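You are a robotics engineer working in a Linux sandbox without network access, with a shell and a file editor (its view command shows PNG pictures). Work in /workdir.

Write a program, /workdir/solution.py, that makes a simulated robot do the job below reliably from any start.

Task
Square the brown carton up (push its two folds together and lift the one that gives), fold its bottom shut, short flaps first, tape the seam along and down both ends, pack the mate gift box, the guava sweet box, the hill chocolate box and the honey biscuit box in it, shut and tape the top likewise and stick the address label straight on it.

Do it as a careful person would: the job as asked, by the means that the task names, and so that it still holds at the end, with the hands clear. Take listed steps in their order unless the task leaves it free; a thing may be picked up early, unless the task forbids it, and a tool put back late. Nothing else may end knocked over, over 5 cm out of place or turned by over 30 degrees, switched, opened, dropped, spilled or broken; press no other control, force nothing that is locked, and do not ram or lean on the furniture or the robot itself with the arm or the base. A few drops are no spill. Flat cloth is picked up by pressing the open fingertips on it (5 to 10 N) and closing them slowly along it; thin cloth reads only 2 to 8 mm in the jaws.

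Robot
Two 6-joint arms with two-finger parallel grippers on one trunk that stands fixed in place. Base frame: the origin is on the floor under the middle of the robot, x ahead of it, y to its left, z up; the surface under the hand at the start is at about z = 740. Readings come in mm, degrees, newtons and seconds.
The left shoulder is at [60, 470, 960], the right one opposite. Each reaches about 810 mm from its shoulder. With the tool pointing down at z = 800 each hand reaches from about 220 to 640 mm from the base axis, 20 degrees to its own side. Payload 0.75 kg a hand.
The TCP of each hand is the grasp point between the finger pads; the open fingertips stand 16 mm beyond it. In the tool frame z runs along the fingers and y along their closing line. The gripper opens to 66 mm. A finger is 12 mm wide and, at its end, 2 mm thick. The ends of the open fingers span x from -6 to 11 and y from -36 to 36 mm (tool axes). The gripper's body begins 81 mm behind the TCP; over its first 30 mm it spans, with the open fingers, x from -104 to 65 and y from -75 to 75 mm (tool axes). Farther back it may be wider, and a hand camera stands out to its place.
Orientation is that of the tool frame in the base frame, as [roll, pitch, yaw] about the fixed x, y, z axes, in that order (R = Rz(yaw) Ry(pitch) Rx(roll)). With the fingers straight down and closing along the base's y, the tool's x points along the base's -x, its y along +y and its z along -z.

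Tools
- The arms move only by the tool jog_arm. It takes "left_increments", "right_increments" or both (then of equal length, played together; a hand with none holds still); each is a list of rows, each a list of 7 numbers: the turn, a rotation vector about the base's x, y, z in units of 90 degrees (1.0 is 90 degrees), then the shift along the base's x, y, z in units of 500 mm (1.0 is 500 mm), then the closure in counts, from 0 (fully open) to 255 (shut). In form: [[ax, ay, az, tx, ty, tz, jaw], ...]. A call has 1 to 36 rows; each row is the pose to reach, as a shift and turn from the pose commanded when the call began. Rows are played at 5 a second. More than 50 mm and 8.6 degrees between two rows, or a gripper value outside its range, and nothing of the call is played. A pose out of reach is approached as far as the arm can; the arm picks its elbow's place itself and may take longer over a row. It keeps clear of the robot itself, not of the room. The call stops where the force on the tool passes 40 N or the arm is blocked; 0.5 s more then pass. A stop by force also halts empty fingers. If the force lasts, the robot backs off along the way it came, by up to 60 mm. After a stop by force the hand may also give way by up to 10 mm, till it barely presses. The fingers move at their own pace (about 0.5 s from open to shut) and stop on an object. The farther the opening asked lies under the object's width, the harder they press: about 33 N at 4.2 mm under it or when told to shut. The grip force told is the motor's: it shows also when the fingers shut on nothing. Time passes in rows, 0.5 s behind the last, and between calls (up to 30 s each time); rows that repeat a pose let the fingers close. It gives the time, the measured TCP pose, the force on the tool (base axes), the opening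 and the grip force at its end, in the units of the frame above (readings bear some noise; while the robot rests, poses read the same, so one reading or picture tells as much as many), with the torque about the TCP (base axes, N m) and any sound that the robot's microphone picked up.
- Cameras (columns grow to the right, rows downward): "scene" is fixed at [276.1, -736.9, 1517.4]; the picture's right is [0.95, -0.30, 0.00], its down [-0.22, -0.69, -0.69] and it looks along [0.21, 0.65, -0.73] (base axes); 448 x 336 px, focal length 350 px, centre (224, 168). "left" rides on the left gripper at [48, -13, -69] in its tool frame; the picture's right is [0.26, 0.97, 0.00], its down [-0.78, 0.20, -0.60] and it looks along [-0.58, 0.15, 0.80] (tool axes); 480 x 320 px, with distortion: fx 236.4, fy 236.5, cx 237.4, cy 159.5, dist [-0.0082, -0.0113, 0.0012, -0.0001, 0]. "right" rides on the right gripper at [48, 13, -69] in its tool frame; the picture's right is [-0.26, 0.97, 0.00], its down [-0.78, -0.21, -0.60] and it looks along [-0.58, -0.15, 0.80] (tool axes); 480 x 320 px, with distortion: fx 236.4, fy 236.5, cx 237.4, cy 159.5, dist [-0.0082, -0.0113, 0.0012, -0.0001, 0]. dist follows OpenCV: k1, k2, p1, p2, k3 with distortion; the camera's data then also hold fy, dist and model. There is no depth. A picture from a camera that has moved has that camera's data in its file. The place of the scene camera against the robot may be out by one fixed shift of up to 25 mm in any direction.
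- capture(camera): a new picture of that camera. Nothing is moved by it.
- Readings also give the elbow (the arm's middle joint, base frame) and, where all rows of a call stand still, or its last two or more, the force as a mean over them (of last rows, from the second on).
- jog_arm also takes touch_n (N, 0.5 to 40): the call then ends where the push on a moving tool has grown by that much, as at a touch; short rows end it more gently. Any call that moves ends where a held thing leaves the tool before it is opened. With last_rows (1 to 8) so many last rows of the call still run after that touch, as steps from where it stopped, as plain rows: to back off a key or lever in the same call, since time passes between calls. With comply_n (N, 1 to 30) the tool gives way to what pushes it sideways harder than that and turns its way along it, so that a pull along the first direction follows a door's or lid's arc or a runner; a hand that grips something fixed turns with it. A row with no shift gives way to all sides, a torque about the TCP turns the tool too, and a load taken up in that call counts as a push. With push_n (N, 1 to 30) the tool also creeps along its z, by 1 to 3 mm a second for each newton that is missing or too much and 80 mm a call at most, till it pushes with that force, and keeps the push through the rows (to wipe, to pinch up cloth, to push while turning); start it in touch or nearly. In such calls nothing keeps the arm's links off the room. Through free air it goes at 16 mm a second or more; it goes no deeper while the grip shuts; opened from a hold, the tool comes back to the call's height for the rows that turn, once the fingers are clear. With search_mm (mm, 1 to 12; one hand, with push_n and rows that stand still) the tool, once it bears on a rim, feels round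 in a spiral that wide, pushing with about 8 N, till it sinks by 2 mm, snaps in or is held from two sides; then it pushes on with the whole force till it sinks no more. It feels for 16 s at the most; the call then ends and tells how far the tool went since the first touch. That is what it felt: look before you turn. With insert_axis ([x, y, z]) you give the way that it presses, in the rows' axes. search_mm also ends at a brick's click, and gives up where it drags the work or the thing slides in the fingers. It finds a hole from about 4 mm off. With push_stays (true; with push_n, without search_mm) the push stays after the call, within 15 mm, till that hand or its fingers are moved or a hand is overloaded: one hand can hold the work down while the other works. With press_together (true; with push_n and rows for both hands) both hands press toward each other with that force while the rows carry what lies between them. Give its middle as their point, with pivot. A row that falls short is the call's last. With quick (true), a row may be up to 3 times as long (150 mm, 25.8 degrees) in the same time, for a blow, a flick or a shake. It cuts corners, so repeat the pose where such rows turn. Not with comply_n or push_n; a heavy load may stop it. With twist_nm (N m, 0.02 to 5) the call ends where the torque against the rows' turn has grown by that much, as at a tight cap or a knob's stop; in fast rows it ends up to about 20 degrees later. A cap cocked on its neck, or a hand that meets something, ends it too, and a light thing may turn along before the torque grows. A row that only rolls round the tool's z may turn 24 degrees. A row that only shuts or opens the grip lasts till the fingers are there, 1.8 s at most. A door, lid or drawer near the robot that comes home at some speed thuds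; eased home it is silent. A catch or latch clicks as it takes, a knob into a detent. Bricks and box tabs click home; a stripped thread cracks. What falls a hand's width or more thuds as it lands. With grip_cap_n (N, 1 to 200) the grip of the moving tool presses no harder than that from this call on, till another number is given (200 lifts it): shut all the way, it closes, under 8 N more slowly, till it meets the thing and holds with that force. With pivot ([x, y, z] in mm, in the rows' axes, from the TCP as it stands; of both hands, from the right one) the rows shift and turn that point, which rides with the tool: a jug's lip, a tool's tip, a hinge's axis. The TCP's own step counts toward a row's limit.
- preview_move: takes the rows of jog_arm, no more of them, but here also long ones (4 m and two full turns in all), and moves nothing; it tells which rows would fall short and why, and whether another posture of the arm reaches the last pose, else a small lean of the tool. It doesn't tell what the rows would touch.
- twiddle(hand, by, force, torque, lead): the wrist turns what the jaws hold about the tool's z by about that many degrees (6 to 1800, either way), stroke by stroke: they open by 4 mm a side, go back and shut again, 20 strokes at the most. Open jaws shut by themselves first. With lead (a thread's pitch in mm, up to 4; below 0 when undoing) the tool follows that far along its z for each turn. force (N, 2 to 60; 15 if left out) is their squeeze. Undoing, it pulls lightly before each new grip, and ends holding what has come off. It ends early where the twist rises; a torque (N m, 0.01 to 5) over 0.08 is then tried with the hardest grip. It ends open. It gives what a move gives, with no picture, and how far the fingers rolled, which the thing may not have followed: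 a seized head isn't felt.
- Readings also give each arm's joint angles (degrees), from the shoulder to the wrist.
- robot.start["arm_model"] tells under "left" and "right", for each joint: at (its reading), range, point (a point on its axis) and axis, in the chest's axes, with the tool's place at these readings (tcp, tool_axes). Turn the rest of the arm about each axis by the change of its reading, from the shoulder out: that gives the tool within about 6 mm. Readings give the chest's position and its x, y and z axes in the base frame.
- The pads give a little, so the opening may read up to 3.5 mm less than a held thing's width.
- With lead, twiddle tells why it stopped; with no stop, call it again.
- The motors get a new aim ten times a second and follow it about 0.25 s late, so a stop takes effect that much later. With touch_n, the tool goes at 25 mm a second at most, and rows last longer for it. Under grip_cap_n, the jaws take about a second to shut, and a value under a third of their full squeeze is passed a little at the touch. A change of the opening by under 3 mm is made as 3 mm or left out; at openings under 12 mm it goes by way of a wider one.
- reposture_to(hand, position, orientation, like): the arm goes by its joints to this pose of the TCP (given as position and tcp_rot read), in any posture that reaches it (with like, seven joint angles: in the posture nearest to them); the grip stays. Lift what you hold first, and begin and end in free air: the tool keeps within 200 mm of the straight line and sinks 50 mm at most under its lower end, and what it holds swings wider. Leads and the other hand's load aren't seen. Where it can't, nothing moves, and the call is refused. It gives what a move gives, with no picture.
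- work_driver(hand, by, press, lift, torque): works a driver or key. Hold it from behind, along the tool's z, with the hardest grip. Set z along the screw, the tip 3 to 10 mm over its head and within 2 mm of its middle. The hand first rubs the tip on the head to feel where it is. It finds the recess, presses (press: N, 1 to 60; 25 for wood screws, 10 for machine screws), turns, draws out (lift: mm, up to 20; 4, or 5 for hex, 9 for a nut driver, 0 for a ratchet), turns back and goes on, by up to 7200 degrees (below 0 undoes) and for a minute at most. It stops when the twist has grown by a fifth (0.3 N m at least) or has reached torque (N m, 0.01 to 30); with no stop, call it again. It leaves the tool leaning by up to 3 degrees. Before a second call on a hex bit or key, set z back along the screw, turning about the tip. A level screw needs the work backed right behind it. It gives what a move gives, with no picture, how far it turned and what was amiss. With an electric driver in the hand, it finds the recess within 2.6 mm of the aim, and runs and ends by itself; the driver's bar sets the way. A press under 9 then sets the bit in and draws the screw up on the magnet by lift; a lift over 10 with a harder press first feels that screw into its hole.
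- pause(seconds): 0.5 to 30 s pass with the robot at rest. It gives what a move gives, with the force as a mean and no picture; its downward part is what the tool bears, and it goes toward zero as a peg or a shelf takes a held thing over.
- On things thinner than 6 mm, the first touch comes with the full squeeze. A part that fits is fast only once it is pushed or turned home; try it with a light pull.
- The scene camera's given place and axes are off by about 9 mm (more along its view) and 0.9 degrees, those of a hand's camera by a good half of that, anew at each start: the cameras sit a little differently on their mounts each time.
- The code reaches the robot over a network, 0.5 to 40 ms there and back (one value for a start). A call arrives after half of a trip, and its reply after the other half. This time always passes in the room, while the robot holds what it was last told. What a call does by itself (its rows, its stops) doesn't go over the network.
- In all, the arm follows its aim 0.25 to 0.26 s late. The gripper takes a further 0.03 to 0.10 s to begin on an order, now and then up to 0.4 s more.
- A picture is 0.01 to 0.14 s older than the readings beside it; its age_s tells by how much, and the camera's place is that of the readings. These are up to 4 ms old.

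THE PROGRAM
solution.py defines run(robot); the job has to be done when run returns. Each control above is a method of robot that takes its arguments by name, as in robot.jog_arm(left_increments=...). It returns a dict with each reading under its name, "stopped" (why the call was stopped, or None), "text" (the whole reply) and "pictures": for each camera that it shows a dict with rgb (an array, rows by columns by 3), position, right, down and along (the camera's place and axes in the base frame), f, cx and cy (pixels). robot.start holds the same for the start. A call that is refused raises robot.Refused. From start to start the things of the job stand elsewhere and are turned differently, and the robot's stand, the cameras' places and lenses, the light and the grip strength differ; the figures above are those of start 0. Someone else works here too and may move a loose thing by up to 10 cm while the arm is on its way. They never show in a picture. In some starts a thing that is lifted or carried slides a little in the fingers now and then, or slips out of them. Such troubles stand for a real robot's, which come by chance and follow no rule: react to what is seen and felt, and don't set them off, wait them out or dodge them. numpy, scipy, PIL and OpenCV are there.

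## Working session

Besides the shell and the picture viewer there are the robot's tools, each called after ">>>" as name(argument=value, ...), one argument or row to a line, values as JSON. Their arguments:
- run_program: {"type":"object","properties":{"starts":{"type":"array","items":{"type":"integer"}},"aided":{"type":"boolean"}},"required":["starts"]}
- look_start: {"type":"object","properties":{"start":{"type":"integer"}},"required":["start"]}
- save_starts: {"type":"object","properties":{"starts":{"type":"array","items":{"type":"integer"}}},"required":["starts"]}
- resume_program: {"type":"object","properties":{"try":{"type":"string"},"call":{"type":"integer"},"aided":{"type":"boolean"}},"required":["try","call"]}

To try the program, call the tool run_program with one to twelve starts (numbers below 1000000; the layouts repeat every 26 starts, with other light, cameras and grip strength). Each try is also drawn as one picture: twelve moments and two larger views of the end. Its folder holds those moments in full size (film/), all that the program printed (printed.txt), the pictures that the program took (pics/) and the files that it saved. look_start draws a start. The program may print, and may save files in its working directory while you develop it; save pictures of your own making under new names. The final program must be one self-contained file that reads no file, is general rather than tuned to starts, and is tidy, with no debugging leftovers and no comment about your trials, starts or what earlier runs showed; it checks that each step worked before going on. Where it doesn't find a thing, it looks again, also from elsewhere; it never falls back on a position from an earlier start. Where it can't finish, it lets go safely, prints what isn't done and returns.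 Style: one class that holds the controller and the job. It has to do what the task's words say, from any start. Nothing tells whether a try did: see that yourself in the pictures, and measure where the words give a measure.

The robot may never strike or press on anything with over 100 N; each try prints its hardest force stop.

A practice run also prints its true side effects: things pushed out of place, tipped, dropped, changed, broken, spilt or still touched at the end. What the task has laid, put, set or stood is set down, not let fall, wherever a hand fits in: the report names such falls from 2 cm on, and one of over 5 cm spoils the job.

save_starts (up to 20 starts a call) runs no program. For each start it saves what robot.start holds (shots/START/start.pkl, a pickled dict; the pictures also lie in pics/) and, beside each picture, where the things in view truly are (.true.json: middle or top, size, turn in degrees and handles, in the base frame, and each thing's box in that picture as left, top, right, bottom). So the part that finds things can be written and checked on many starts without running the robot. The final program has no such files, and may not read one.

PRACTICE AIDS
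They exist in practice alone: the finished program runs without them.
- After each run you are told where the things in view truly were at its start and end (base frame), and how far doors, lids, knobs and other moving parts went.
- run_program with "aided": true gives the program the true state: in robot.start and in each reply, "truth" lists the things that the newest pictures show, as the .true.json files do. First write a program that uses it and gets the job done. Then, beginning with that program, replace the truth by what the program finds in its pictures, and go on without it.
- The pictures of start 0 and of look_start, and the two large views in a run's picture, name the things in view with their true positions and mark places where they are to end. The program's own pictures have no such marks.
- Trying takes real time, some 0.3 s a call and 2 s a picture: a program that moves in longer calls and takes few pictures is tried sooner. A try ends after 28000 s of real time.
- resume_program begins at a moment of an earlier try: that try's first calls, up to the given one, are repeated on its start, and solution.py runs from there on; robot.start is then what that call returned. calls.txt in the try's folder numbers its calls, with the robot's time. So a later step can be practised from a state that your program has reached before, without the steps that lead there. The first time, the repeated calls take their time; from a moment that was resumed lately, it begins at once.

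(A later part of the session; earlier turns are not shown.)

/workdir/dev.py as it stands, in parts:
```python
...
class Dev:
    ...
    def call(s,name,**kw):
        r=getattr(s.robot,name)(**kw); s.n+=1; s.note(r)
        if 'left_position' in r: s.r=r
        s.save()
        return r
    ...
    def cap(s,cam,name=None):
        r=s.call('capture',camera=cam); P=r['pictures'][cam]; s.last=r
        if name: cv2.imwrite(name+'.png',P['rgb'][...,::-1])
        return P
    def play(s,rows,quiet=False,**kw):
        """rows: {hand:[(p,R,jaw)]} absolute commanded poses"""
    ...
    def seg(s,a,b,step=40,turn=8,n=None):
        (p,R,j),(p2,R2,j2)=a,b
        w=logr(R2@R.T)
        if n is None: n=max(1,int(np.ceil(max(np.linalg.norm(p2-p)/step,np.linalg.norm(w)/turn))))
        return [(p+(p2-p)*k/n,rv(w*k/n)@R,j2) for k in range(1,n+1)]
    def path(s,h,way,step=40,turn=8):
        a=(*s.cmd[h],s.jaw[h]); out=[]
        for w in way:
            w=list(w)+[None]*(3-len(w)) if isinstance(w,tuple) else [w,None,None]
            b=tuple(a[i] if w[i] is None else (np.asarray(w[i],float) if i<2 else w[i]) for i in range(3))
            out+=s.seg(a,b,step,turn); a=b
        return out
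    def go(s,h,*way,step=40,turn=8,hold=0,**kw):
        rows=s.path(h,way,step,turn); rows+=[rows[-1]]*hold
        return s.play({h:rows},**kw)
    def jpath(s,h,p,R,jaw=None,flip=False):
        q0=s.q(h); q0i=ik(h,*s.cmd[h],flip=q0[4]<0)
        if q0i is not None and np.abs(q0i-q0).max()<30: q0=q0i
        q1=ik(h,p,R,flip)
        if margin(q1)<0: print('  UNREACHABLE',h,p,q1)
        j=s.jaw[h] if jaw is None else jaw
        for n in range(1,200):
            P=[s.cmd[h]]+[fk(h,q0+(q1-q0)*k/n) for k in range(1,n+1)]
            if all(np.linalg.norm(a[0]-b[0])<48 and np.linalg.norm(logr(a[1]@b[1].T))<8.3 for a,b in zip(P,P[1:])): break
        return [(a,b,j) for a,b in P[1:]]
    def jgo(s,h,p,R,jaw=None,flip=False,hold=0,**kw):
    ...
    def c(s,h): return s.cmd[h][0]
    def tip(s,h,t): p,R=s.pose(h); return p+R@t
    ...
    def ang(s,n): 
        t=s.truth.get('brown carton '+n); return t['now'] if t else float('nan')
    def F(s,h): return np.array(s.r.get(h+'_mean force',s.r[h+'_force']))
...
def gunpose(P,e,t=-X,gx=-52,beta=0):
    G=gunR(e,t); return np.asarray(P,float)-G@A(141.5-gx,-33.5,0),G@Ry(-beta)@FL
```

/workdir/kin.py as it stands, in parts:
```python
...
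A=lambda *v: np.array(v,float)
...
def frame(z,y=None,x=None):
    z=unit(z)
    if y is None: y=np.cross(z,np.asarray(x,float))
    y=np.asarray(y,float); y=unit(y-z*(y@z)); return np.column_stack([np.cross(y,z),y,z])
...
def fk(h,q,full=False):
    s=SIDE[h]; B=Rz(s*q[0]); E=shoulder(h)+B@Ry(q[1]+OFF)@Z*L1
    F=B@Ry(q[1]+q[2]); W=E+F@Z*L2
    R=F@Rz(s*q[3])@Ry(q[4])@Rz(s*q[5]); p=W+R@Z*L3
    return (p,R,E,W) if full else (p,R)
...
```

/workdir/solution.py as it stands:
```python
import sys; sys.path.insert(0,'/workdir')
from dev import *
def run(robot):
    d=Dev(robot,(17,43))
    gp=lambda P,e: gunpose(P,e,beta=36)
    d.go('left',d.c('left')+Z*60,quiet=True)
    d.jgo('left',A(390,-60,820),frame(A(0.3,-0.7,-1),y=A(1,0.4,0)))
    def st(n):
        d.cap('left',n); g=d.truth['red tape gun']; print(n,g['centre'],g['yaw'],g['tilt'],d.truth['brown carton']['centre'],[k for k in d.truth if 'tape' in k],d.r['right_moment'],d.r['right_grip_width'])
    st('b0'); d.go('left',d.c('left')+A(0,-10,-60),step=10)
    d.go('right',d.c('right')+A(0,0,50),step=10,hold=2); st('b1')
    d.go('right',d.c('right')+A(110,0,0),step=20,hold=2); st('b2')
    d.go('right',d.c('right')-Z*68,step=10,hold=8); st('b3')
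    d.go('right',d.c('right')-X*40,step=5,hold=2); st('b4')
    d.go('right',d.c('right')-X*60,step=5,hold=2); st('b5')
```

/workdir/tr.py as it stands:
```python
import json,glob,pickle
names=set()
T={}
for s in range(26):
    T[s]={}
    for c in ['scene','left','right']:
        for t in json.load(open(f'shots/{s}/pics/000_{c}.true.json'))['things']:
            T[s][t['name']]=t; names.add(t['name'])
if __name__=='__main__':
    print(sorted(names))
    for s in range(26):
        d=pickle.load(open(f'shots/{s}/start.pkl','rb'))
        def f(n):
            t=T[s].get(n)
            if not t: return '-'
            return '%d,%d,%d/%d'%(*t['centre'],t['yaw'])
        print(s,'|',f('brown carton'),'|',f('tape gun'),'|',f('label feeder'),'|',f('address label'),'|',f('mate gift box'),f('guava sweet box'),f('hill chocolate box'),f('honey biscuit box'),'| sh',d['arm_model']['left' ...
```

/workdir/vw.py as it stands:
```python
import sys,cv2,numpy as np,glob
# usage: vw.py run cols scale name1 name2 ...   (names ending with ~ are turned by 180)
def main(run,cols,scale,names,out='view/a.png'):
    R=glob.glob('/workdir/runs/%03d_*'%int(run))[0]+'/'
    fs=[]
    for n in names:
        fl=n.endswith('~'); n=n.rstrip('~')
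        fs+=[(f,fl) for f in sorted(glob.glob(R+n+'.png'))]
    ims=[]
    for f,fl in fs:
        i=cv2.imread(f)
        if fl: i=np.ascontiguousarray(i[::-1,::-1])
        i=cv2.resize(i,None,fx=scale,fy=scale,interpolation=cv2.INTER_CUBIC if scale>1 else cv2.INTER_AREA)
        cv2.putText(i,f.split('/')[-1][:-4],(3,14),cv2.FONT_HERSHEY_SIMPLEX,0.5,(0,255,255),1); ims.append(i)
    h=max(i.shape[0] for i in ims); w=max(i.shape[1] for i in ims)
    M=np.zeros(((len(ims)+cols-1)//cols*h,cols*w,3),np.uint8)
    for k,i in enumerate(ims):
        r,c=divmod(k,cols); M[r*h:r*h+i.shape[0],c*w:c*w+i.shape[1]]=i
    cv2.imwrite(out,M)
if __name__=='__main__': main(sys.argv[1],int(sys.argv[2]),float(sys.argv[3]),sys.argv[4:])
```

>>> resume_program(
  try="017_start0",
  call=43,
  aided=true,
)

```text
start 0: the program crashed; ended at 47 s after 2 calls; force stops 0; side effects: parcel gun is still touched; picture: runs/019_start0/film.png
truly, at the start (base frame, mm): brown carton middle [420.0, -165.0, 742.0], turned -90.0 degrees; mate gift box middle [330.0, 25.0, 760.0], turned 0.0 degrees; brown carton inside top [375.0, -165.0, 828.0], turned -90.0 degrees; guava sweet box middle [326.0, 167.0, 757.0], turned 131.0 degrees; hill chocolate box middle [481.0, 93.0, 753.0], turned -162.0 degrees; honey biscuit box middle [497.0, 194.0, 760.0], turned -89.0 degrees; address label middle [590.0, 80.0, 815.0], turned -90.0 degrees; brown carton left bottom flap middle [330.0, -130.0, 749.0], turned to 0.0 degrees (shut 90.0, open 0.0); brown carton front bottom flap middle [326.0, -165.0, 742.0], turned to 0.0 degrees (shut 90.0, open 0.0); brown carton left wall middle [420.0, -130.0, 749.0], turned to 2.0 degrees (shut 90.0, open 0.0); label feeder middle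 [616.0, 80.0, 777.0], turned -90.0 degrees; brown carton back bottom flap middle [326.0, -335.0, 752.0], turned to 0.0 degrees (shut 90.0, open 0.0); brown carton left top flap middle [510.0, -130.0, 749.0], turned to 0.0 degrees (shut 90.0, open 0.0); brown carton front top flap middle [514.0, -165.0, 742.0], turned to 0.0 degrees (shut 90.0, open 0.0); brown carton back wall middle [420.0, -335.0, 752.0], turned to 178.0 degrees (shut 90.0, open 0.0); brown carton right bottom flap middle [330.0, -370.0, 745.0], turned to -0.0 degrees (shut 90.0, open 0.0)
truly, at the end (base frame, mm): brown carton middle [428.0, -163.0, 742.0], turned -99.0 degrees; mate gift box middle [330.0, 25.0, 760.0], turned 0.0 degrees; brown carton inside top [384.0, -156.0, 828.0], turned -99.0 degrees; guava sweet box middle [326.0, 167.0, 757.0], turned 131.0 degrees; hill chocolate box middle [481.0, 93.0, 753.0], turned -162.0 degrees; honey biscuit box middle [497.0, 194.0, 760.0], turned -89.0 degrees; address label middle [590.0, 80.0, 815.0], turned -90.0 degrees; red tape gun middle [356.0, -260.0, 914.0], turned -3.0 degrees; brown carton left bottom flap middle [345.0, -115.0, 748.0], turned to 0.3 degrees (shut 90.0, open 0.0); brown carton left wall middle [434.0, -128.0, 749.0], turned to 2.0 degrees (shut 90.0, open 0.0); brown carton front bottom flap middle [336.0, -149.0, 742.0], turned to 0.0 degrees (shut 90.0, open 0.0); brown carton left top flap middle [523.0, -142.0, 749.0], turned to 0.0 degrees (shut 90.0, open 0.0); brown carton front top flap middle [521.0, -177.0, 742.0], turned to 0.0 degrees (shut 90.0, open 0.0); brown carton back bottom flap middle [310.0, -317.0, 751.0], turned to 0.5 degrees (shut 90.0, open 0.0); brown carton back wall middle [403.0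, -331.0, 752.0], turned to 178.0 degrees (shut 90.0, open 0.0); brown carton right bottom flap middle [309.0, -352.0, 745.0], turned to -0.1 degrees (shut 90.0, open 0.0)
truly, parts that move: brown carton left bottom flap turns from 90 (shut) to 0 (open) degrees: 0 at the start, 0 to 0.3 on the way, 0.3 at the end; brown carton front bottom flap turns from 90 (shut) to 0 (open) degrees: 0 at the start, 0 to 0 on the way, 0 at the end; brown carton left wall turns from 90 (shut) to 0 (open) degrees: 2 at the start, 2 to 2 on the way, 2 at the end; brown carton back bottom flap turns from 90 (shut) to 0 (open) degrees: 0 at the start, 0 to 0.5 on the way, 0.5 at the end; brown carton left top flap turns from 90 (shut) to 0 (open) degrees: 0 at the start, 0 to 0 on the way, 0 at the end; brown carton front top flap turns from 90 (shut) to 0 (open) degrees: 0 at the start, 0 to 0 on the way, 0 at the end; brown carton back wall turns from 90 (shut) to 0 (open) degrees: 178 at the start, 178 to 178 on the way, 178 at the end; brown carton right bottom flap turns from 90 (shut) to 0 (open) degrees: -0 at the start, -0.1 to -0 on the way, -0.1 at the end
Traceback (most recent call last):
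  File "solution.py", line 7, in run
    d.jgo('left',A(390,-60,820),frame(A(0.3,-0.7,-1),y=A(1,0.4,0)))
    ~~~~~^^^^^^^^^^^^^^^^^^^^^^^^^^^^^^^^^^^^^^^^^^^^^^^^^^^^^^^^^^
  File "/workdir/dev.py", line 92, in jgo
    return s.play({h:rows},**kw)
           ~~~~~~^^^^^^^^^^^^^^^
  File "/workdir/dev.py", line 45, in play
    r=s.call('jog_arm',**args,**kw)
  File "/workdir/dev.py", line 23, in call
    r=getattr(s.robot,name)(**kw); s.n+=1; s.note(r)
Refused: row 1 steps farther than a row can; nothing moved
```

```bash
cd /workdir; python3 vw.py 19 3 1.0 'b?~'
```

```text
Traceback (most recent call last):
  File "/workdir/vw.py", line 20, in <module>
    if __name__=='__main__': main(sys.argv[1],int(sys.argv[2]),float(sys.argv[3]),sys.argv[4:])
                             ~~~~^^^^^^^^^^^^^^^^^^^^^^^^^^^^^^^^^^^^^^^^^^^^^^^^^^^^^^^^^^^^^^
  File "/workdir/vw.py", line 15, in main
    h=max(i.shape[0] for i in ims); w=max(i.shape[1] for i in ims)
ValueError: max() iterable argument is empty
```

View /workdir/view/a.png

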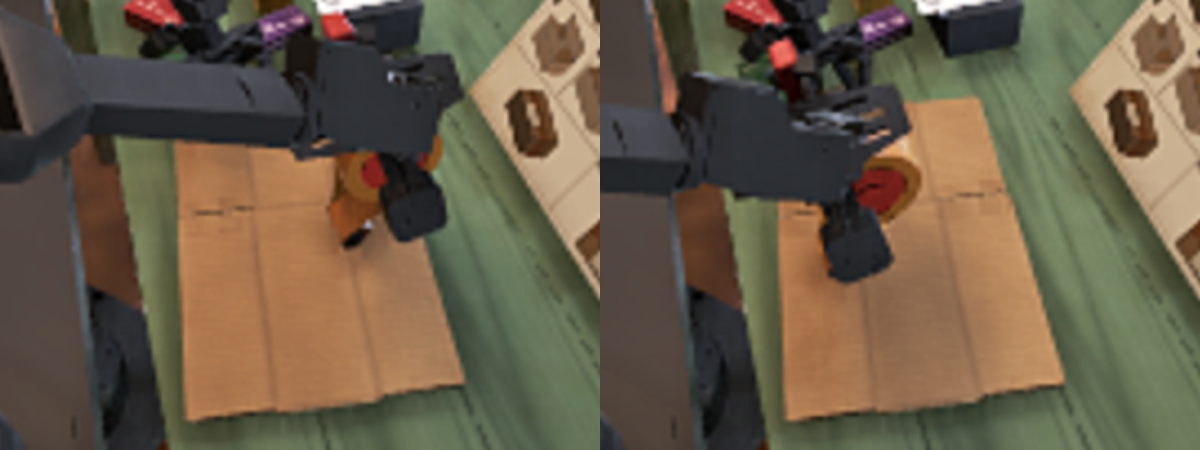

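```bash
cd /workdir; python3 - <<'E'
s=open('dev.py').read()
s=s.replace("P=[s.cmd[h]]+[fk(h,q0+(q1-q0)*k/n) for k in range(1,n+1)]","P=[fk(h,q0+(q1-q0)*k/n) for k in range(0,n+1)]")
s=s.replace("        return [(a,b,j) for a,b in P[1:]]","        return s.seg((*s.cmd[h],j),(*P[1],j),48,8.3)+[(a,b,j) for a,b in P[2:]]")
open('dev.py','w').write(s)
s=open('vw.py').read()
s=s.replace("    R=glob","    import os\n    if os.path.exists(out): os.remove(out)\n    R=glob")
s=s.replace("glob.glob('/workdir/runs/%03d_*'%int(run))[0]","glob.glob('/workdir/runs/%03d_%s'%(int(run.split('_')[0]),'start'+run.split('_')[1] if '_' in run else '*'))[0]")
open('vw.py','w').write(s)
E
python3 dry.py 0 17 43 2>&1
```

```text
calls 14 time 21 pics 6
```

>>> resume_program(
  try="017_start0",
  call=43,
  aided=true,
)

```text
start 0: the program ran to its end; ended at 67 s after 14 calls; force stops 0; side effects: parcel left is still touched; parcel gun is still touched; picture: runs/020_start0/film.png
truly, at the start (base frame, mm): brown carton middle [420.0, -165.0, 742.0], turned -90.0 degrees; mate gift box middle [330.0, 25.0, 760.0], turned 0.0 degrees; brown carton inside top [375.0, -165.0, 828.0], turned -90.0 degrees; guava sweet box middle [326.0, 167.0, 757.0], turned 131.0 degrees; hill chocolate box middle [481.0, 93.0, 753.0], turned -162.0 degrees; honey biscuit box middle [497.0, 194.0, 760.0], turned -89.0 degrees; address label middle [590.0, 80.0, 815.0], turned -90.0 degrees; brown carton left bottom flap middle [330.0, -130.0, 749.0], turned to 0.0 degrees (shut 90.0, open 0.0); brown carton front bottom flap middle [326.0, -165.0, 742.0], turned to 0.0 degrees (shut 90.0, open 0.0); brown carton left wall middle [420.0, -130.0, 749.0], turned to 2.0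 degrees (shut 90.0, open 0.0); label feeder middle [616.0, 80.0, 777.0], turned -90.0 degrees; brown carton back bottom flap middle [326.0, -335.0, 752.0], turned to 0.0 degrees (shut 90.0, open 0.0); brown carton left top flap middle [510.0, -130.0, 749.0], turned to 0.0 degrees (shut 90.0, open 0.0); brown carton front top flap middle [514.0, -165.0, 742.0], turned to 0.0 degrees (shut 90.0, open 0.0); brown carton back wall middle [420.0, -335.0, 752.0], turned to 178.0 degrees (shut 90.0, open 0.0); brown carton right bottom flap middle [330.0, -370.0, 745.0], turned to -0.0 degrees (shut 90.0, open 0.0)
truly, at the end (base frame, mm): brown carton middle [429.0, -163.0, 742.0], turned -99.0 degrees; mate gift box middle [330.0, 25.0, 760.0], turned 0.0 degrees; brown carton inside top [384.0, -157.0, 828.0], turned -99.0 degrees; guava sweet box middle [326.0, 167.0, 757.0], turned 131.0 degrees; hill chocolate box middle [481.0, 93.0, 753.0], turned -162.0 degrees; honey biscuit box middle [497.0, 194.0, 760.0], turned -89.0 degrees; address label middle [590.0, 80.0, 815.0], turned -90.0 degrees; brown carton left wall middle [434.0, -129.0, 749.0], turned to 2.0 degrees (shut 90.0, open 0.0); brown carton left bottom flap middle [345.0, -115.0, 748.0], turned to 0.3 degrees (shut 90.0, open 0.0); red tape gun middle [380.0, -257.0, 915.0], turned 1.0 degrees; brown carton front bottom flap middle [336.0, -149.0, 742.0], turned to 0.0 degrees (shut 90.0, open 0.0); brown carton left top flap middle [523.0, -142.0, 749.0], turned to 0.0 degrees (shut 90.0, open 0.0); brown carton front top flap middle [521.0, -178.0, 742.0], turned to 0.0 degrees (shut 90.0, open 0.0); brown carton back bottom flap middle [310.0, -317.0, 751.0], turned to 0.4 degrees (shut 90.0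, open 0.0); brown carton back wall middle [403.0, -331.0, 752.0], turned to 178.0 degrees (shut 90.0, open 0.0); brown carton right wall middle [398.0, -366.0, 745.0], turned to 2.0 degrees (shut 90.0, open 0.0)
truly, parts that move: brown carton left bottom flap turns from 90 (shut) to 0 (open) degrees: 0 at the start, 0 to 0.3 on the way, 0.3 at the end; brown carton front bottom flap turns from 90 (shut) to 0 (open) degrees: 0 at the start, 0 to 0 on the way, 0 at the end; brown carton left wall turns from 90 (shut) to 0 (open) degrees: 2 at the start, 2 to 2 on the way, 2 at the end; brown carton back bottom flap turns from 90 (shut) to 0 (open) degrees: 0 at the start, 0 to 0.5 on the way, 0.4 at the end; brown carton left top flap turns from 90 (shut) to 0 (open) degrees: 0 at the start, 0 to 0 on the way, 0 at the end; brown carton front top flap turns from 90 (shut) to 0 (open) degrees: 0 at the start, 0 to 0 on the way, 0 at the end; brown carton back wall turns from 90 (shut) to 0 (open) degrees: 178 at the start, 178 to 178 on the way, 178 at the end; brown carton right bottom flap turns from 90 (shut) to 0 (open) degrees: -0 at the start, -0.1 to -0 on the way, -0.1 at the end
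#45  l p [392.8 -66.4 822.4] e [ 2.8 -6.4  2.4] [-4.1 14.9 16.8] F [ 5.5 -9.5 -3.3] w 65.7 q [55 45 73 19 28 -5]
b0 [356.0, -260.0, 914.0] -3.0 89 [428.0, -163.0, 742.0] ['red tape gun'] [-0.01, -0.15, 0.05] 21.7
#47  l p [397.9 -71.6 777.3] e [ 7.9 -1.6 17.3] [-5.1 14.5 18.1] F [-5.1  7.4  4.5] w 65.7 q [56 51 72 22 23 -7]
#48  r p [ 323.6 -263.8 1006.9] e [-10.8  -3.8  -7.4] [-4.5  2.9 -1. ] F [ 0.9 -0.5 -8.1] w 21.7 q [ 12 -14 130  57  60  71]
b1 [347.0, -264.0, 946.0] -13.0 87 [429.0, -163.0, 742.0] ['red tape gun'] [0.05, 0.06, -0.04] 21.7
#50  r p [ 431.7 -261.4 1010.5] e [-12.7  -1.4  -3.8] [-4.3  2.2 -0.7] F [-6.4 -0.4 -4.9] w 21.7 q [  9   4 108  55  64  71]
b2 [456.0, -261.0, 949.0] -11.0 88 [429.0, -163.0, 742.0] ['red tape gun'] [0.06, 0.07, -0.05] 21.7
#52  r p [ 441.1 -255.7  973.4] e [-3.3  4.3 27.1] [-1.2 -0.2 -1.8] F [-0.2 -0.7 20. ] w 21.8 q [  9   9 113  64  58  60]
b3 [466.0, -253.0, 914.0] -4.0 89 [429.0, -163.0, 742.0] ['red tape gun'] [-0.04, 0.48, 0.14] 21.8
#54  r p [ 408.6 -260.9  970.8] e [ 4.2 -0.9 24.5] [-1.8 -1.7 -2.2] F [ 5.6 -0.4 16.3] w 22.1 q [  9   3 121  65  56  56]
b4 [439.0, -258.0, 915.0] 1.0 90 [429.0, -163.0, 742.0] ['red tape gun'] [0.14, -0.64, 0.05] 22.1
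#56  r p [ 348.9 -260.   969.7] e [ 4.5  0.  23.4] [-1.8 -1.8 -2.2] F [ 5.7  0.2 16.4] w 22.2 q [ 12  -7 133  67  53  54]
b5 [380.0, -257.0, 915.0] 1.0 90 [429.0, -163.0, 742.0] ['red tape gun'] [0.16, -0.78, 0.04] 22.2
```

```bash
cd /workdir; python3 vw.py 20 3 1.0 'b?~'
```

```text
(no output)
```

View /workdir/view/a.png

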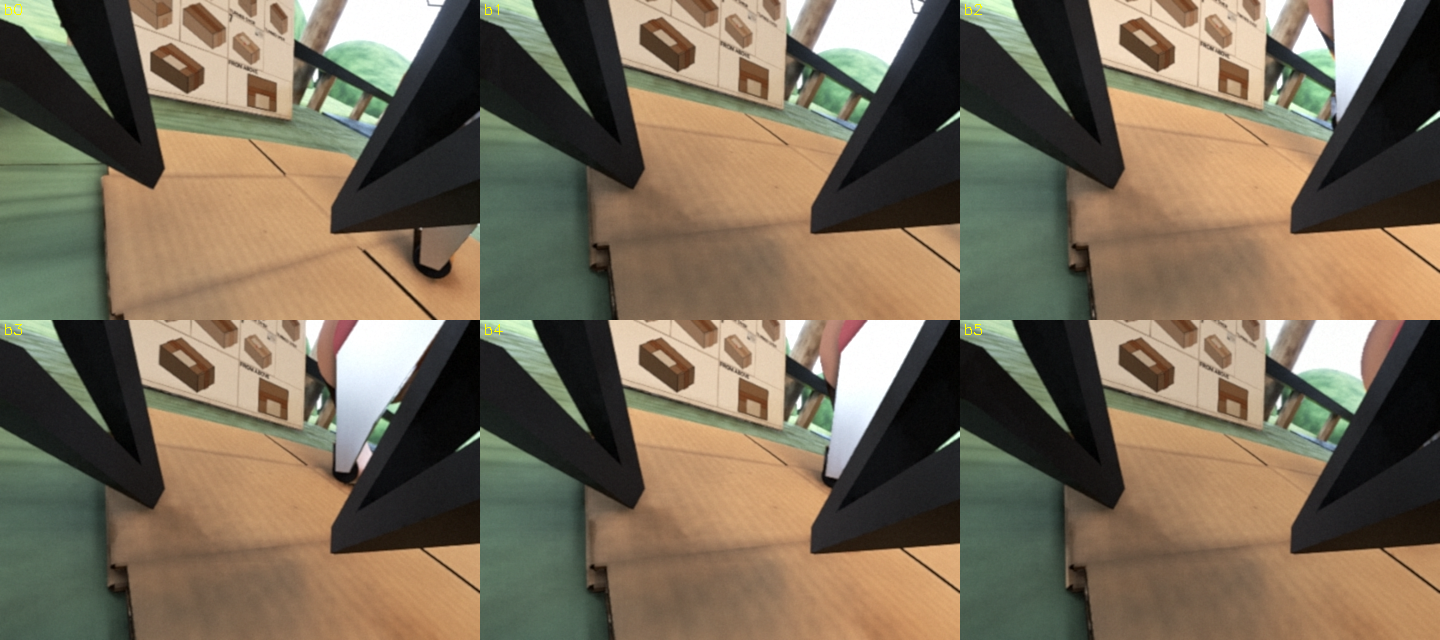

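```bash
cd /workdir; cat > solution.py <<'E'
import sys; sys.path.insert(0,'/workdir')
from dev import *
def run(robot):
    d=Dev(robot,(16,25))
    gp=lambda P,e: gunpose(P,e,beta=36)
    d.go('left',d.c('left')+Z*30,quiet=True); d.go('left',(A(390,-70,800),frame(A(0.05,-0.7,-1),y=X),0),hold=2,quiet=True)
    d.go('left',d.c('left')-Z*42,step=10,quiet=True)
    def st(n):
        d.cap('left',n); g=d.truth['red tape gun']; print(n,g['centre'],g['yaw'],g['tilt'],d.F('right'),d.r['right_moment'],d.r['right_grip_width'])
    d.go('right',gp((470,-260,850),80),quiet=True)
    for e,x in ((45,440),(65,440),(105,400),(125,370)):
        d.go('right',gp((x,-260,820),e),quiet=True)
        d.go('right',gp((x,-260,757),e),step=10,hold=3,quiet=True); st('p%d'%e)
        d.go('right',d.c('right')-X*60,step=8,hold=1,quiet=True); st('q%d'%e)
        d.go('right',d.c('right')+X*70,step=8,hold=1,quiet=True)
        d.go('right',d.c('right')+Z*60,step=15,hold=1,quiet=True); st('r%d'%e)
E
python3 dry.py 0 16 25 2>&1
```

```text
calls 36 time 46 pics 12
```

>>> resume_program(
  try="016_start0",
  call=25,
  aided=true,
)

```text
start 0: the program ran to its end; ended at 69 s after 36 calls; force stops 0; side effects: parcel left bottom is still touched; parcel gun is still touched; picture: runs/021_start0/film.png
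truly, at the start (base frame, mm): brown carton middle [420.0, -165.0, 742.0], turned -90.0 degrees; mate gift box middle [330.0, 25.0, 760.0], turned 0.0 degrees; brown carton inside top [375.0, -165.0, 828.0], turned -90.0 degrees; guava sweet box middle [326.0, 167.0, 757.0], turned 131.0 degrees; hill chocolate box middle [481.0, 93.0, 753.0], turned -162.0 degrees; honey biscuit box middle [497.0, 194.0, 760.0], turned -89.0 degrees; address label middle [590.0, 80.0, 815.0], turned -90.0 degrees; brown carton left bottom flap middle [330.0, -130.0, 749.0], turned to 0.0 degrees (shut 90.0, open 0.0); brown carton front bottom flap middle [326.0, -165.0, 742.0], turned to 0.0 degrees (shut 90.0, open 0.0); brown carton left wall middle [420.0, -130.0, 749.0], turned to 2.0 degrees (shut 90.0, open 0.0); label feeder middle [616.0, 80.0, 777.0], turned -90.0 degrees; brown carton back bottom flap middle [326.0, -335.0, 752.0], turned to 0.0 degrees (shut 90.0, open 0.0); brown carton left top flap middle [510.0, -130.0, 749.0], turned to 0.0 degrees (shut 90.0, open 0.0); brown carton front top flap middle [514.0, -165.0, 742.0], turned to 0.0 degrees (shut 90.0, open 0.0); brown carton back wall middle [420.0, -335.0, 752.0], turned to 178.0 degrees (shut 90.0, open 0.0); brown carton right bottom flap middle [330.0, -370.0, 745.0], turned to -0.0 degrees (shut 90.0, open 0.0)
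truly, at the end (base frame, mm): brown carton middle [426.0, -166.0, 742.0], turned -97.0 degrees; mate gift box middle [330.0, 25.0, 760.0], turned 0.0 degrees; brown carton inside top [382.0, -160.0, 828.0], turned -97.0 degrees; guava sweet box middle [326.0, 167.0, 757.0], turned 131.0 degrees; hill chocolate box middle [481.0, 93.0, 753.0], turned -162.0 degrees; honey biscuit box middle [497.0, 194.0, 760.0], turned -89.0 degrees; address label middle [590.0, 80.0, 815.0], turned -90.0 degrees; brown carton left bottom flap middle [342.0, -119.0, 748.0], turned to 0.3 degrees (shut 90.0, open 0.0); brown carton left wall middle [431.0, -131.0, 749.0], turned to 2.0 degrees (shut 90.0, open 0.0); red tape gun middle [485.0, -262.0, 865.0], turned -177.0 degrees; brown carton front bottom flap middle [333.0, -154.0, 742.0], turned to -0.0 degrees (shut 90.0, open 0.0); brown carton left top flap middle [520.0, -143.0, 749.0], turned to 0.0 degrees (shut 90.0, open 0.0); brown carton front top flap middle [519.0, -178.0, 742.0], turned to 0.0 degrees (shut 90.0, open 0.0); brown carton back top flap middle [497.0, -347.0, 751.0], turned to 0.4 degrees (shut 90.0, open 0.0); brown carton back wall middle [404.0, -334.0, 752.0], turned to 178.0 degrees (shut 90.0, open 0.0); brown carton right wall middle [400.0, -369.0, 745.0], turned to 2.0 degrees (shut 90.0, open 0.0)
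truly, parts that move: brown carton left bottom flap turns from 90 (shut) to 0 (open) degrees: 0 at the start, 0 to 0.3 on the way, 0.3 at the end; brown carton front bottom flap turns from 90 (shut) to 0 (open) degrees: 0 at the start, 0 to 0 on the way, -0 at the end; brown carton left wall turns from 90 (shut) to 0 (open) degrees: 2 at the start, 2 to 2 on the way, 2 at the end; brown carton back bottom flap turns from 90 (shut) to 0 (open) degrees: 0 at the start, 0 to 0 on the way, 0 at the end; brown carton left top flap turns from 90 (shut) to 0 (open) degrees: 0 at the start, 0 to 0 on the way, 0 at the end; brown carton front top flap turns from 90 (shut) to 0 (open) degrees: 0 at the start, 0 to 0 on the way, 0 at the end; brown carton back wall turns from 90 (shut) to 0 (open) degrees: 178 at the start, 178 to 178 on the way, 178 at the end; brown carton right bottom flap turns from 90 (shut) to 0 (open) degrees: -0 at the start, -0 to -0 on the way, -0 at the end
p45 [379.0, -250.0, 895.0] 4.0 90 [ 0.4 -0.4  6.3] [-0.01, -0.56, 0.01] 21.7
q45 [320.0, -252.0, 894.0] 4.0 90 [5.2 0.2 0.6] [0.09, -0.67, 0.07] 21.8
r45 [378.0, -254.0, 929.0] 3.0 89 [  0.3   0.8 -10. ] [0.11, 0.24, 0.03] 21.7
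p65 [430.0, -251.0, 913.0] 3.0 90 [-0.4  0.1 13.4] [-0.03, -0.6, 0.02] 21.8
q65 [375.0, -255.0, 911.0] 2.0 90 [4.8 0.3 7.8] [0.14, -0.88, 0.06] 22.6
r65 [426.0, -257.0, 936.0] 2.0 89 [ 0.8  0.4 -8.4] [-0.03, 0.15, -0.09] 21.7
p105 [468.0, -257.0, 876.0] -179.0 90 [ 2.5  0.  10.8] [0.02, 1.32, 0.09] 23.7
q105 [406.0, -261.0, 870.0] -178.0 89 [6.5 1.  6.3] [0.12, 1.32, 0.06] 24.3
r105 [480.0, -261.0, 903.0] -175.0 89 [ 0.7 -0.1 -8.4] [0.1, -0.18, -0.08] 21.7
p125 [474.0, -259.0, 841.0] -179.0 90 [ 0.5 -1.1 11.5] [-0.03, 1.04, 0.11] 22.8
q125 [419.0, -261.0, 841.0] -179.0 90 [ 7.8 -0.4 10.5] [0.05, 0.7, 0.15] 22.8
r125 [485.0, -262.0, 865.0] -177.0 89 [ 0.4  0.2 -8.2] [0.08, -0.29, -0.05] 21.7
```

```bash
cd /workdir; python3 vw.py 21 4 0.8 'p45~' 'p65~' 'p105~' 'p125~' 'q45~' 'q65~' 'q105~' 'q125~' 'r45~' 'r65~' 'r105~' 'r125~'
```

```text
(no output)
```

View /workdir/view/a.png

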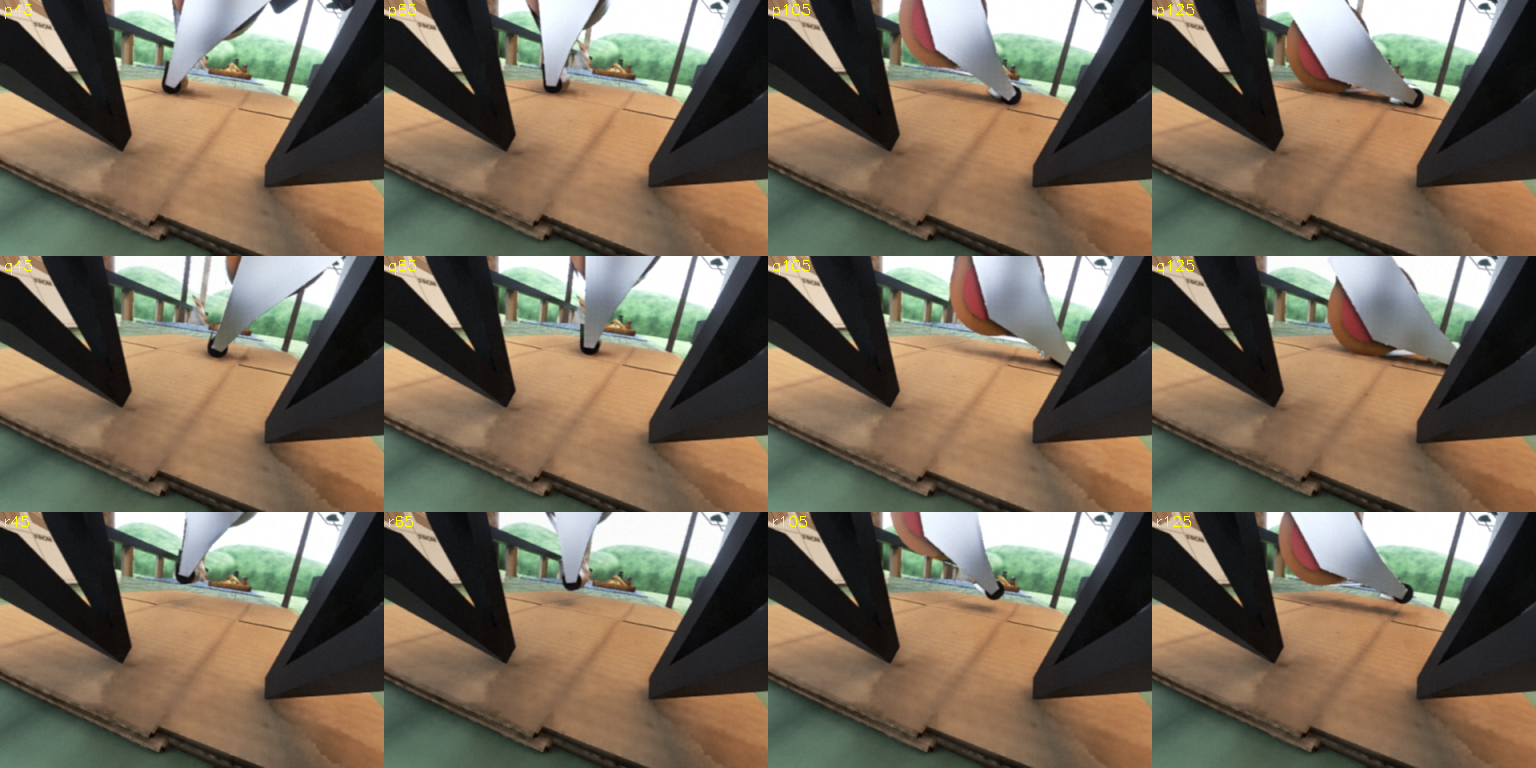

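```bash
cd /workdir; cat > solution.py <<'E'
import sys; sys.path.insert(0,'/workdir')
from dev import *
def tilt(t): return frame(A(0,np.sin(np.radians(t)),-np.cos(np.radians(t))),Y)
def run(robot):
    d=Dev(robot,(14,19))
    RL=tilt(-35); RR=tilt(35)
    tipL=A(0,33,16); tipR=A(0,-33,16)
    def st(tag,pic=None):
        d.cap('scene',pic); c=d.truth['brown carton']
        print(tag,'L',d.tip('left',tipL),d.F('left'),'R',d.tip('right',tipR),d.F('right'),'lw',d.ang('left wall'),c['centre'],c['yaw'],c['tilt'])
    t0=d.tip('right',tipR); a0=np.radians(9.1); H=t0-170*A(0,-np.cos(a0),np.sin(a0))
    def at(phi,pre,r=165):
        a=np.radians(phi); return (H+r*A(0,-np.cos(a),np.sin(a))+A(0,pre,6)-RR@tipR,RR)
    d.go('right',at(14,14),at(20,10),step=8,hold=1,quiet=True); st('20')
    c=d.c('left'); d.play({'left':[(c+RL@Y*33*k/6,RL,255*k/6) for k in range(1,7)]},quiet=True); tipL=A(0,0,16); st('shut')
    last=20
    for phi in (45,70,90):
        d.go('right',*[at(a,8) for a in np.linspace(last,phi,5)[1:]],step=12,hold=1,quiet=True); last=phi; st(phi,'s%d'%phi)
    d.go('right',d.c('right')+A(0,-70,20),step=10,hold=3,quiet=True); st('free','t0')
    d.call('pause',seconds=5); st('free5','t1')
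E
python3 dry.py 13 14 19 2>&1
```

```text
calls 14 time 18 pics 7
```

>>> resume_program(
  try="014_start13",
  call=19,
  aided=true,
)

```text
start 13: the program ran to its end; ended at 38 s after 14 calls; force stops 0; side effects: none; picture: runs/022_start13/film.png
truly, at the start (base frame, mm): brown carton middle [417.0, -67.0, 742.0], turned -90.0 degrees; mate gift box middle [360.0, 134.0, 760.0], turned 50.0 degrees; brown carton inside top [372.0, -67.0, 828.0], turned -90.0 degrees; guava sweet box middle [309.0, 264.0, 757.0], turned -138.0 degrees; hill chocolate box middle [490.0, 172.0, 753.0], turned -16.0 degrees; honey biscuit box middle [434.0, 314.0, 760.0], turned -30.0 degrees; address label middle [613.0, 115.0, 815.0], turned -76.0 degrees; brown carton left bottom flap middle [327.0, -31.0, 749.0], turned to 0.0 degrees (shut 90.0, open 0.0); brown carton front bottom flap middle [323.0, -66.0, 742.0], turned to 0.0 degrees (shut 90.0, open 0.0); brown carton left wall middle [417.0, -32.0, 749.0], turned to 2.0 degrees (shut 90.0, open 0.0); brown carton left top flap middle [507.0, -32.0, 749.0], turned to 0.0 degrees (shut 90.0, open 0.0); brown carton back bottom flap middle [322.0, -236.0, 752.0], turned to 0.0 degrees (shut 90.0, open 0.0); brown carton front top flap middle [510.0, -68.0, 742.0], turned to 0.0 degrees (shut 90.0, open 0.0); brown carton back wall middle [416.0, -237.0, 752.0], turned to 178.0 degrees (shut 90.0, open 0.0); brown carton back top flap middle [509.0, -237.0, 752.0], turned to 0.0 degrees (shut 90.0, open 0.0); label feeder middle [638.0, 121.0, 777.0], turned -76.0 degrees
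truly, at the end (base frame, mm): brown carton middle [423.0, -67.0, 742.0], turned -90.0 degrees; mate gift box middle [360.0, 134.0, 760.0], turned 50.0 degrees; brown carton inside top [378.0, -67.0, 828.0], turned -90.0 degrees; guava sweet box middle [309.0, 264.0, 757.0], turned -138.0 degrees; hill chocolate box middle [490.0, 172.0, 753.0], turned -16.0 degrees; honey biscuit box middle [434.0, 314.0, 760.0], turned -30.0 degrees; address label middle [613.0, 115.0, 815.0], turned -76.0 degrees; brown carton left wall middle [423.0, -14.0, 797.0], turned to 37.2 degrees (shut 90.0, open 0.0); brown carton back wall middle [422.0, -203.0, 848.0], turned to 142.8 degrees (shut 90.0, open 0.0); brown carton left bottom flap middle [333.0, -14.0, 797.0], turned to -0.0 degrees (shut 90.0, open 0.0); brown carton left top flap middle [513.0, -14.0, 797.0], turned to -0.0 degrees (shut 90.0, open 0.0); brown carton back top flap middle [516.0, -203.0, 848.0], turned to -0.0 degrees (shut 90.0, open 0.0); brown carton back bottom flap middle [328.0, -202.0, 848.0], turned to 0.0 degrees (shut 90.0, open 0.0); brown carton front bottom flap middle [329.0, -67.0, 742.0], turned to 0.0 degrees (shut 90.0, open 0.0); brown carton front top flap middle [516.0, -68.0, 743.0], turned to 1.2 degrees (shut 90.0, open 0.0); brown carton right bottom flap middle [332.0, -256.0, 793.0], turned to -0.0 degrees (shut 90.0, open 0.0)
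truly, parts that move: brown carton left bottom flap turns from 90 (shut) to 0 (open) degrees: 0 at the start, 0 to 0 on the way, -0 at the end; brown carton front bottom flap turns from 90 (shut) to 0 (open) degrees: 0 at the start, 0 to 0 on the way, 0 at the end; brown carton left wall turns from 90 (shut) to 0 (open) degrees: 2 at the start, 2 to 107.5 on the way, 37.2 at the end; brown carton left top flap turns from 90 (shut) to 0 (open) degrees: 0 at the start, 0 to 0 on the way, -0 at the end; brown carton back bottom flap turns from 90 (shut) to 0 (open) degrees: 0 at the start, 0 to 0 on the way, 0 at the end; brown carton front top flap turns from 90 (shut) to 0 (open) degrees: 0 at the start, 0 to 1.2 on the way, 1.2 at the end; brown carton back wall turns from 90 (shut) to 0 (open) degrees: 178 at the start, 72.5 to 178 on the way, 142.8 at the end; brown carton back top flap turns from 90 (shut) to 0 (open) degrees: 0 at the start, 0 to 0 on the way, -0 at the end
20 L [426.   73.1 747.3] [-1.5  8.   2.1] R [ 424.6 -332.9  797.1] [-0.3 -9.1 -4.2] lw 14.8 [425.0, -50.0, 744.0] -91.0 1
shut L [432.2  72.8 751.8] [5.  5.1 4.9] R [ 425.  -332.6  798.6] [-1.2 -9.7 -1.6] lw 18.4 [428.0, -51.0, 742.0] -91.0 0
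45 L [432.3  74.1 751.9] [1.9 6.9 5.5] R [ 427.8 -295.6  861. ] [ -2.7 -10.4   2.5] lw 43.4 [428.0, -52.0, 742.0] -91.0 0
70 L [432.2  74.2 751.5] [2.2 4.7 1.6] R [ 428.2 -224.8  907.2] [-4.5 -6.1  3.4] lw 73.0 [428.0, -54.0, 742.0] -91.0 0
90 L [433.1  74.5 751.8] [0.8 4.6 1. ] R [ 429.9 -173.2  911.1] [-3.4 -6.5  1.9] lw 107.5 [428.0, -100.0, 746.0] -91.0 1
free L [420.5  62.9 752.2] [-0.7  1.1  1.1] R [ 424.2 -227.5  928.3] [ 6.2  3.  -0.8] lw 37.2 [423.0, -67.0, 742.0] -90.0 0
free5 L [420.3  62.5 752.2] [-0.7  0.9  1. ] R [ 423.7 -227.9  928.4] [ 5.8  2.9 -0.9] lw 37.2 [423.0, -67.0, 742.0] -90.0 0
```

```bash
cd /workdir; cat > solution.py <<'E'
import sys; sys.path.insert(0,'/workdir')
from dev import *
def tilt(t): return frame(A(0,np.sin(np.radians(t)),-np.cos(np.radians(t))),Y)
def run(robot):
    d=Dev(robot,(22,29))
    RL=tilt(-35); RR=tilt(35)
    tipR=A(0,-33,16)
    def st(tag,pic=None):
        d.cap('scene',pic); c=d.truth['brown carton']
        print(tag,'R',d.tip('right',tipR),d.F('right'),'lw',d.ang('left wall'),c['centre'],c['yaw'],c['tilt'],d.truth['brown carton back wall']['centre'])
    d.go('left',d.c('left')+A(0,30,60),d.c('left')+A(-40,130,160),quiet=True)
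    st('a')
    d.go('right',d.c('right')+A(0,10,-45),step=8,hold=2,quiet=True); st('down','s0')
    for k in range(4):
        d.go('right',d.c('right')+A(0,-12,20),step=8,hold=2,quiet=True); st('up')
    d.go('right',d.c('right')+A(0,0,30),step=8,hold=2,quiet=True); st('free','s1')
    for dz in (70,):
        b=d.truth['brown carton back wall']['centre']
        d.go('right',(A(b[0],b[1]-60,945)-RR@tipR,RR),quiet=True)
        d.go('right',(A(b[0],b[1]-60,b[2]-3)-RR@tipR,RR),step=10,quiet=True); st('on')
E
python3 dry.py 13 22 29 2>&1
```

```text
calls 17 time 17 pics 8
```

>>> resume_program(
  try="022_start13",
  call=29,
  aided=true,
)

```text
start 13: the program ran to its end; ended at 45 s after 17 calls; force stops 0; side effects: parcel back is still touched; picture: runs/023_start13/film.png
truly, at the start (base frame, mm): brown carton middle [417.0, -67.0, 742.0], turned -90.0 degrees; mate gift box middle [360.0, 134.0, 760.0], turned 50.0 degrees; brown carton inside top [372.0, -67.0, 828.0], turned -90.0 degrees; guava sweet box middle [309.0, 264.0, 757.0], turned -138.0 degrees; hill chocolate box middle [490.0, 172.0, 753.0], turned -16.0 degrees; honey biscuit box middle [434.0, 314.0, 760.0], turned -30.0 degrees; address label middle [613.0, 115.0, 815.0], turned -76.0 degrees; brown carton left bottom flap middle [327.0, -31.0, 749.0], turned to 0.0 degrees (shut 90.0, open 0.0); brown carton front bottom flap middle [323.0, -66.0, 742.0], turned to 0.0 degrees (shut 90.0, open 0.0); brown carton left wall middle [417.0, -32.0, 749.0], turned to 2.0 degrees (shut 90.0, open 0.0); brown carton left top flap middle [507.0, -32.0, 749.0], turned to 0.0 degrees (shut 90.0, open 0.0); brown carton back bottom flap middle [322.0, -236.0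, 752.0], turned to 0.0 degrees (shut 90.0, open 0.0); brown carton front top flap middle [510.0, -68.0, 742.0], turned to 0.0 degrees (shut 90.0, open 0.0); brown carton back wall middle [416.0, -237.0, 752.0], turned to 178.0 degrees (shut 90.0, open 0.0); brown carton back top flap middle [509.0, -237.0, 752.0], turned to 0.0 degrees (shut 90.0, open 0.0); label feeder middle [638.0, 121.0, 777.0], turned -76.0 degrees
truly, at the end (base frame, mm): brown carton middle [421.0, -73.0, 742.0], turned -89.0 degrees; mate gift box middle [360.0, 134.0, 760.0], turned 50.0 degrees; brown carton inside top [376.0, -74.0, 828.0], turned -89.0 degrees; guava sweet box middle [309.0, 264.0, 757.0], turned -138.0 degrees; hill chocolate box middle [490.0, 172.0, 753.0], turned -16.0 degrees; honey biscuit box middle [434.0, 314.0, 760.0], turned -30.0 degrees; address label middle [613.0, 115.0, 815.0], turned -76.0 degrees; brown carton back wall middle [423.0, -193.0, 866.0], turned to 135.1 degrees (shut 90.0, open 0.0); brown carton back bottom flap middle [329.0, -194.0, 865.0], turned to 0.1 degrees (shut 90.0, open 0.0); brown carton back top flap middle [516.0, -192.0, 865.0], turned to 0.1 degrees (shut 90.0, open 0.0); brown carton right bottom flap middle [334.0, -256.0, 802.0], turned to -0.0 degrees (shut 90.0, open 0.0); brown carton left wall middle [420.0, -12.0, 805.0], turned to 44.9 degrees (shut 90.0, open 0.0); brown carton left bottom flap middle [330.0, -13.0, 805.0], turned to -0.0 degrees (shut 90.0, open 0.0); brown carton front top flap middle [515.0, -72.0, 742.0], turned to 0.9 degrees (shut 90.0, open 0.0); brown carton front bottom flap middle [327.0, -74.0, 742.0], turned to 0.0 degrees (shut 90.0, open 0.0); brown carton left top flap middle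 [510.0, -11.0, 805.0], turned to -0.0 degrees (shut 90.0, open 0.0)
truly, parts that move: brown carton left bottom flap turns from 90 (shut) to 0 (open) degrees: 0 at the start, 0 to 0 on the way, -0 at the end; brown carton front bottom flap turns from 90 (shut) to 0 (open) degrees: 0 at the start, 0 to 0 on the way, 0 at the end; brown carton left wall turns from 90 (shut) to 0 (open) degrees: 2 at the start, 2 to 114.1 on the way, 44.9 at the end; brown carton left top flap turns from 90 (shut) to 0 (open) degrees: 0 at the start, 0 to 0 on the way, -0 at the end; brown carton back bottom flap turns from 90 (shut) to 0 (open) degrees: 0 at the start, 0 to 0.1 on the way, 0.1 at the end; brown carton front top flap turns from 90 (shut) to 0 (open) degrees: 0 at the start, 0 to 0.9 on the way, 0.9 at the end; brown carton back wall turns from 90 (shut) to 0 (open) degrees: 178 at the start, 65.9 to 178 on the way, 135.1 at the end; brown carton back top flap turns from 90 (shut) to 0 (open) degrees: 0 at the start, 0 to 0.1 on the way, 0.1 at the end
a R [ 424.4 -163.9  912.2] [-4.8 -3.2 -0.1] lw 101.8 [421.0, -77.0, 742.0] -89.0 0 [421.0, -42.0, 912.0]
down R [ 427.  -130.5  900.1] [ 1.5  6.3 18.4] lw 114.1 [421.0, -77.0, 742.0] -89.0 0 [420.0, -7.0, 901.0]
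up R [ 427.1 -147.3  906.8] [ 4.   5.7 12.2] lw 107.8 [421.0, -77.0, 742.0] -89.0 0 [420.0, -25.0, 907.0]
up R [ 425.8 -167.6  912.3] [4.7 3.5 5.1] lw 100.4 [421.0, -77.0, 742.0] -89.0 0 [421.0, -46.0, 913.0]
up R [ 422.9 -183.5  920.8] [ 5.4  3.  -2.1] lw 48.2 [421.0, -74.0, 742.0] -89.0 0 [423.0, -188.0, 872.0]
up R [ 420.9 -196.6  938. ] [ 0.4  0.5 -3.6] lw 46.9 [421.0, -74.0, 742.0] -89.0 0 [423.0, -191.0, 870.0]
free R [ 421.3 -196.3  967.5] [ 0.3  0.7 -3.8] lw 46.9 [421.0, -74.0, 742.0] -89.0 0 [423.0, -191.0, 870.0]
on R [ 424.  -246.7  869.7] [ 1.4 -0.2  3.1] lw 44.9 [421.0, -73.0, 742.0] -89.0 0 [423.0, -193.0, 866.0]
```

```bash
cd /workdir; cat > solution.py <<'E'
import sys; sys.path.insert(0,'/workdir')
from dev import *
def tilt(t): return frame(A(0,np.sin(np.radians(t)),-np.cos(np.radians(t))),Y)
def run(robot):
    d=Dev(robot,(22,29))
    RR=tilt(35); tipR=A(0,-33,16)
    def st(tag,pic=None):
        d.cap('scene',pic); c=d.truth['brown carton']
        print(tag,'R',d.tip('right',tipR),d.F('right'),'lw',d.ang('left wall'),c['centre'],c['yaw'],c['tilt'])
    d.go('left',d.c('left')+A(0,30,60),d.c('left')+A(-40,150,200),quiet=True)
    H=A(421,-197,744)
    def at(phi,r=160):
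        a=np.radians(phi); return (H+r*A(0,-np.cos(a),np.sin(a))-RR@tipR,RR)
    for top in (130,140):
        d.go('right',*[at(a) for a in np.linspace(102,top,5)],step=12,hold=1,quiet=True); st(top,'s%d'%top)
        d.go('right',*[at(a,165) for a in np.linspace(top,95,5)],at(92,210),step=12,hold=3,quiet=True); st('free','t%d'%top)
        if d.ang('left wall')<75: break
        b=d.truth['brown carton back wall']['centre']; H[1]=d.truth['brown carton']['centre'][1]-120
        f=d.ang('left wall'); d.go('right',at(f+5,200),at(f+5,160),step=10,quiet=True)
E
python3 dry.py 13 22 29 2>&1
```

```text
calls 5 time 9 pics 2
```

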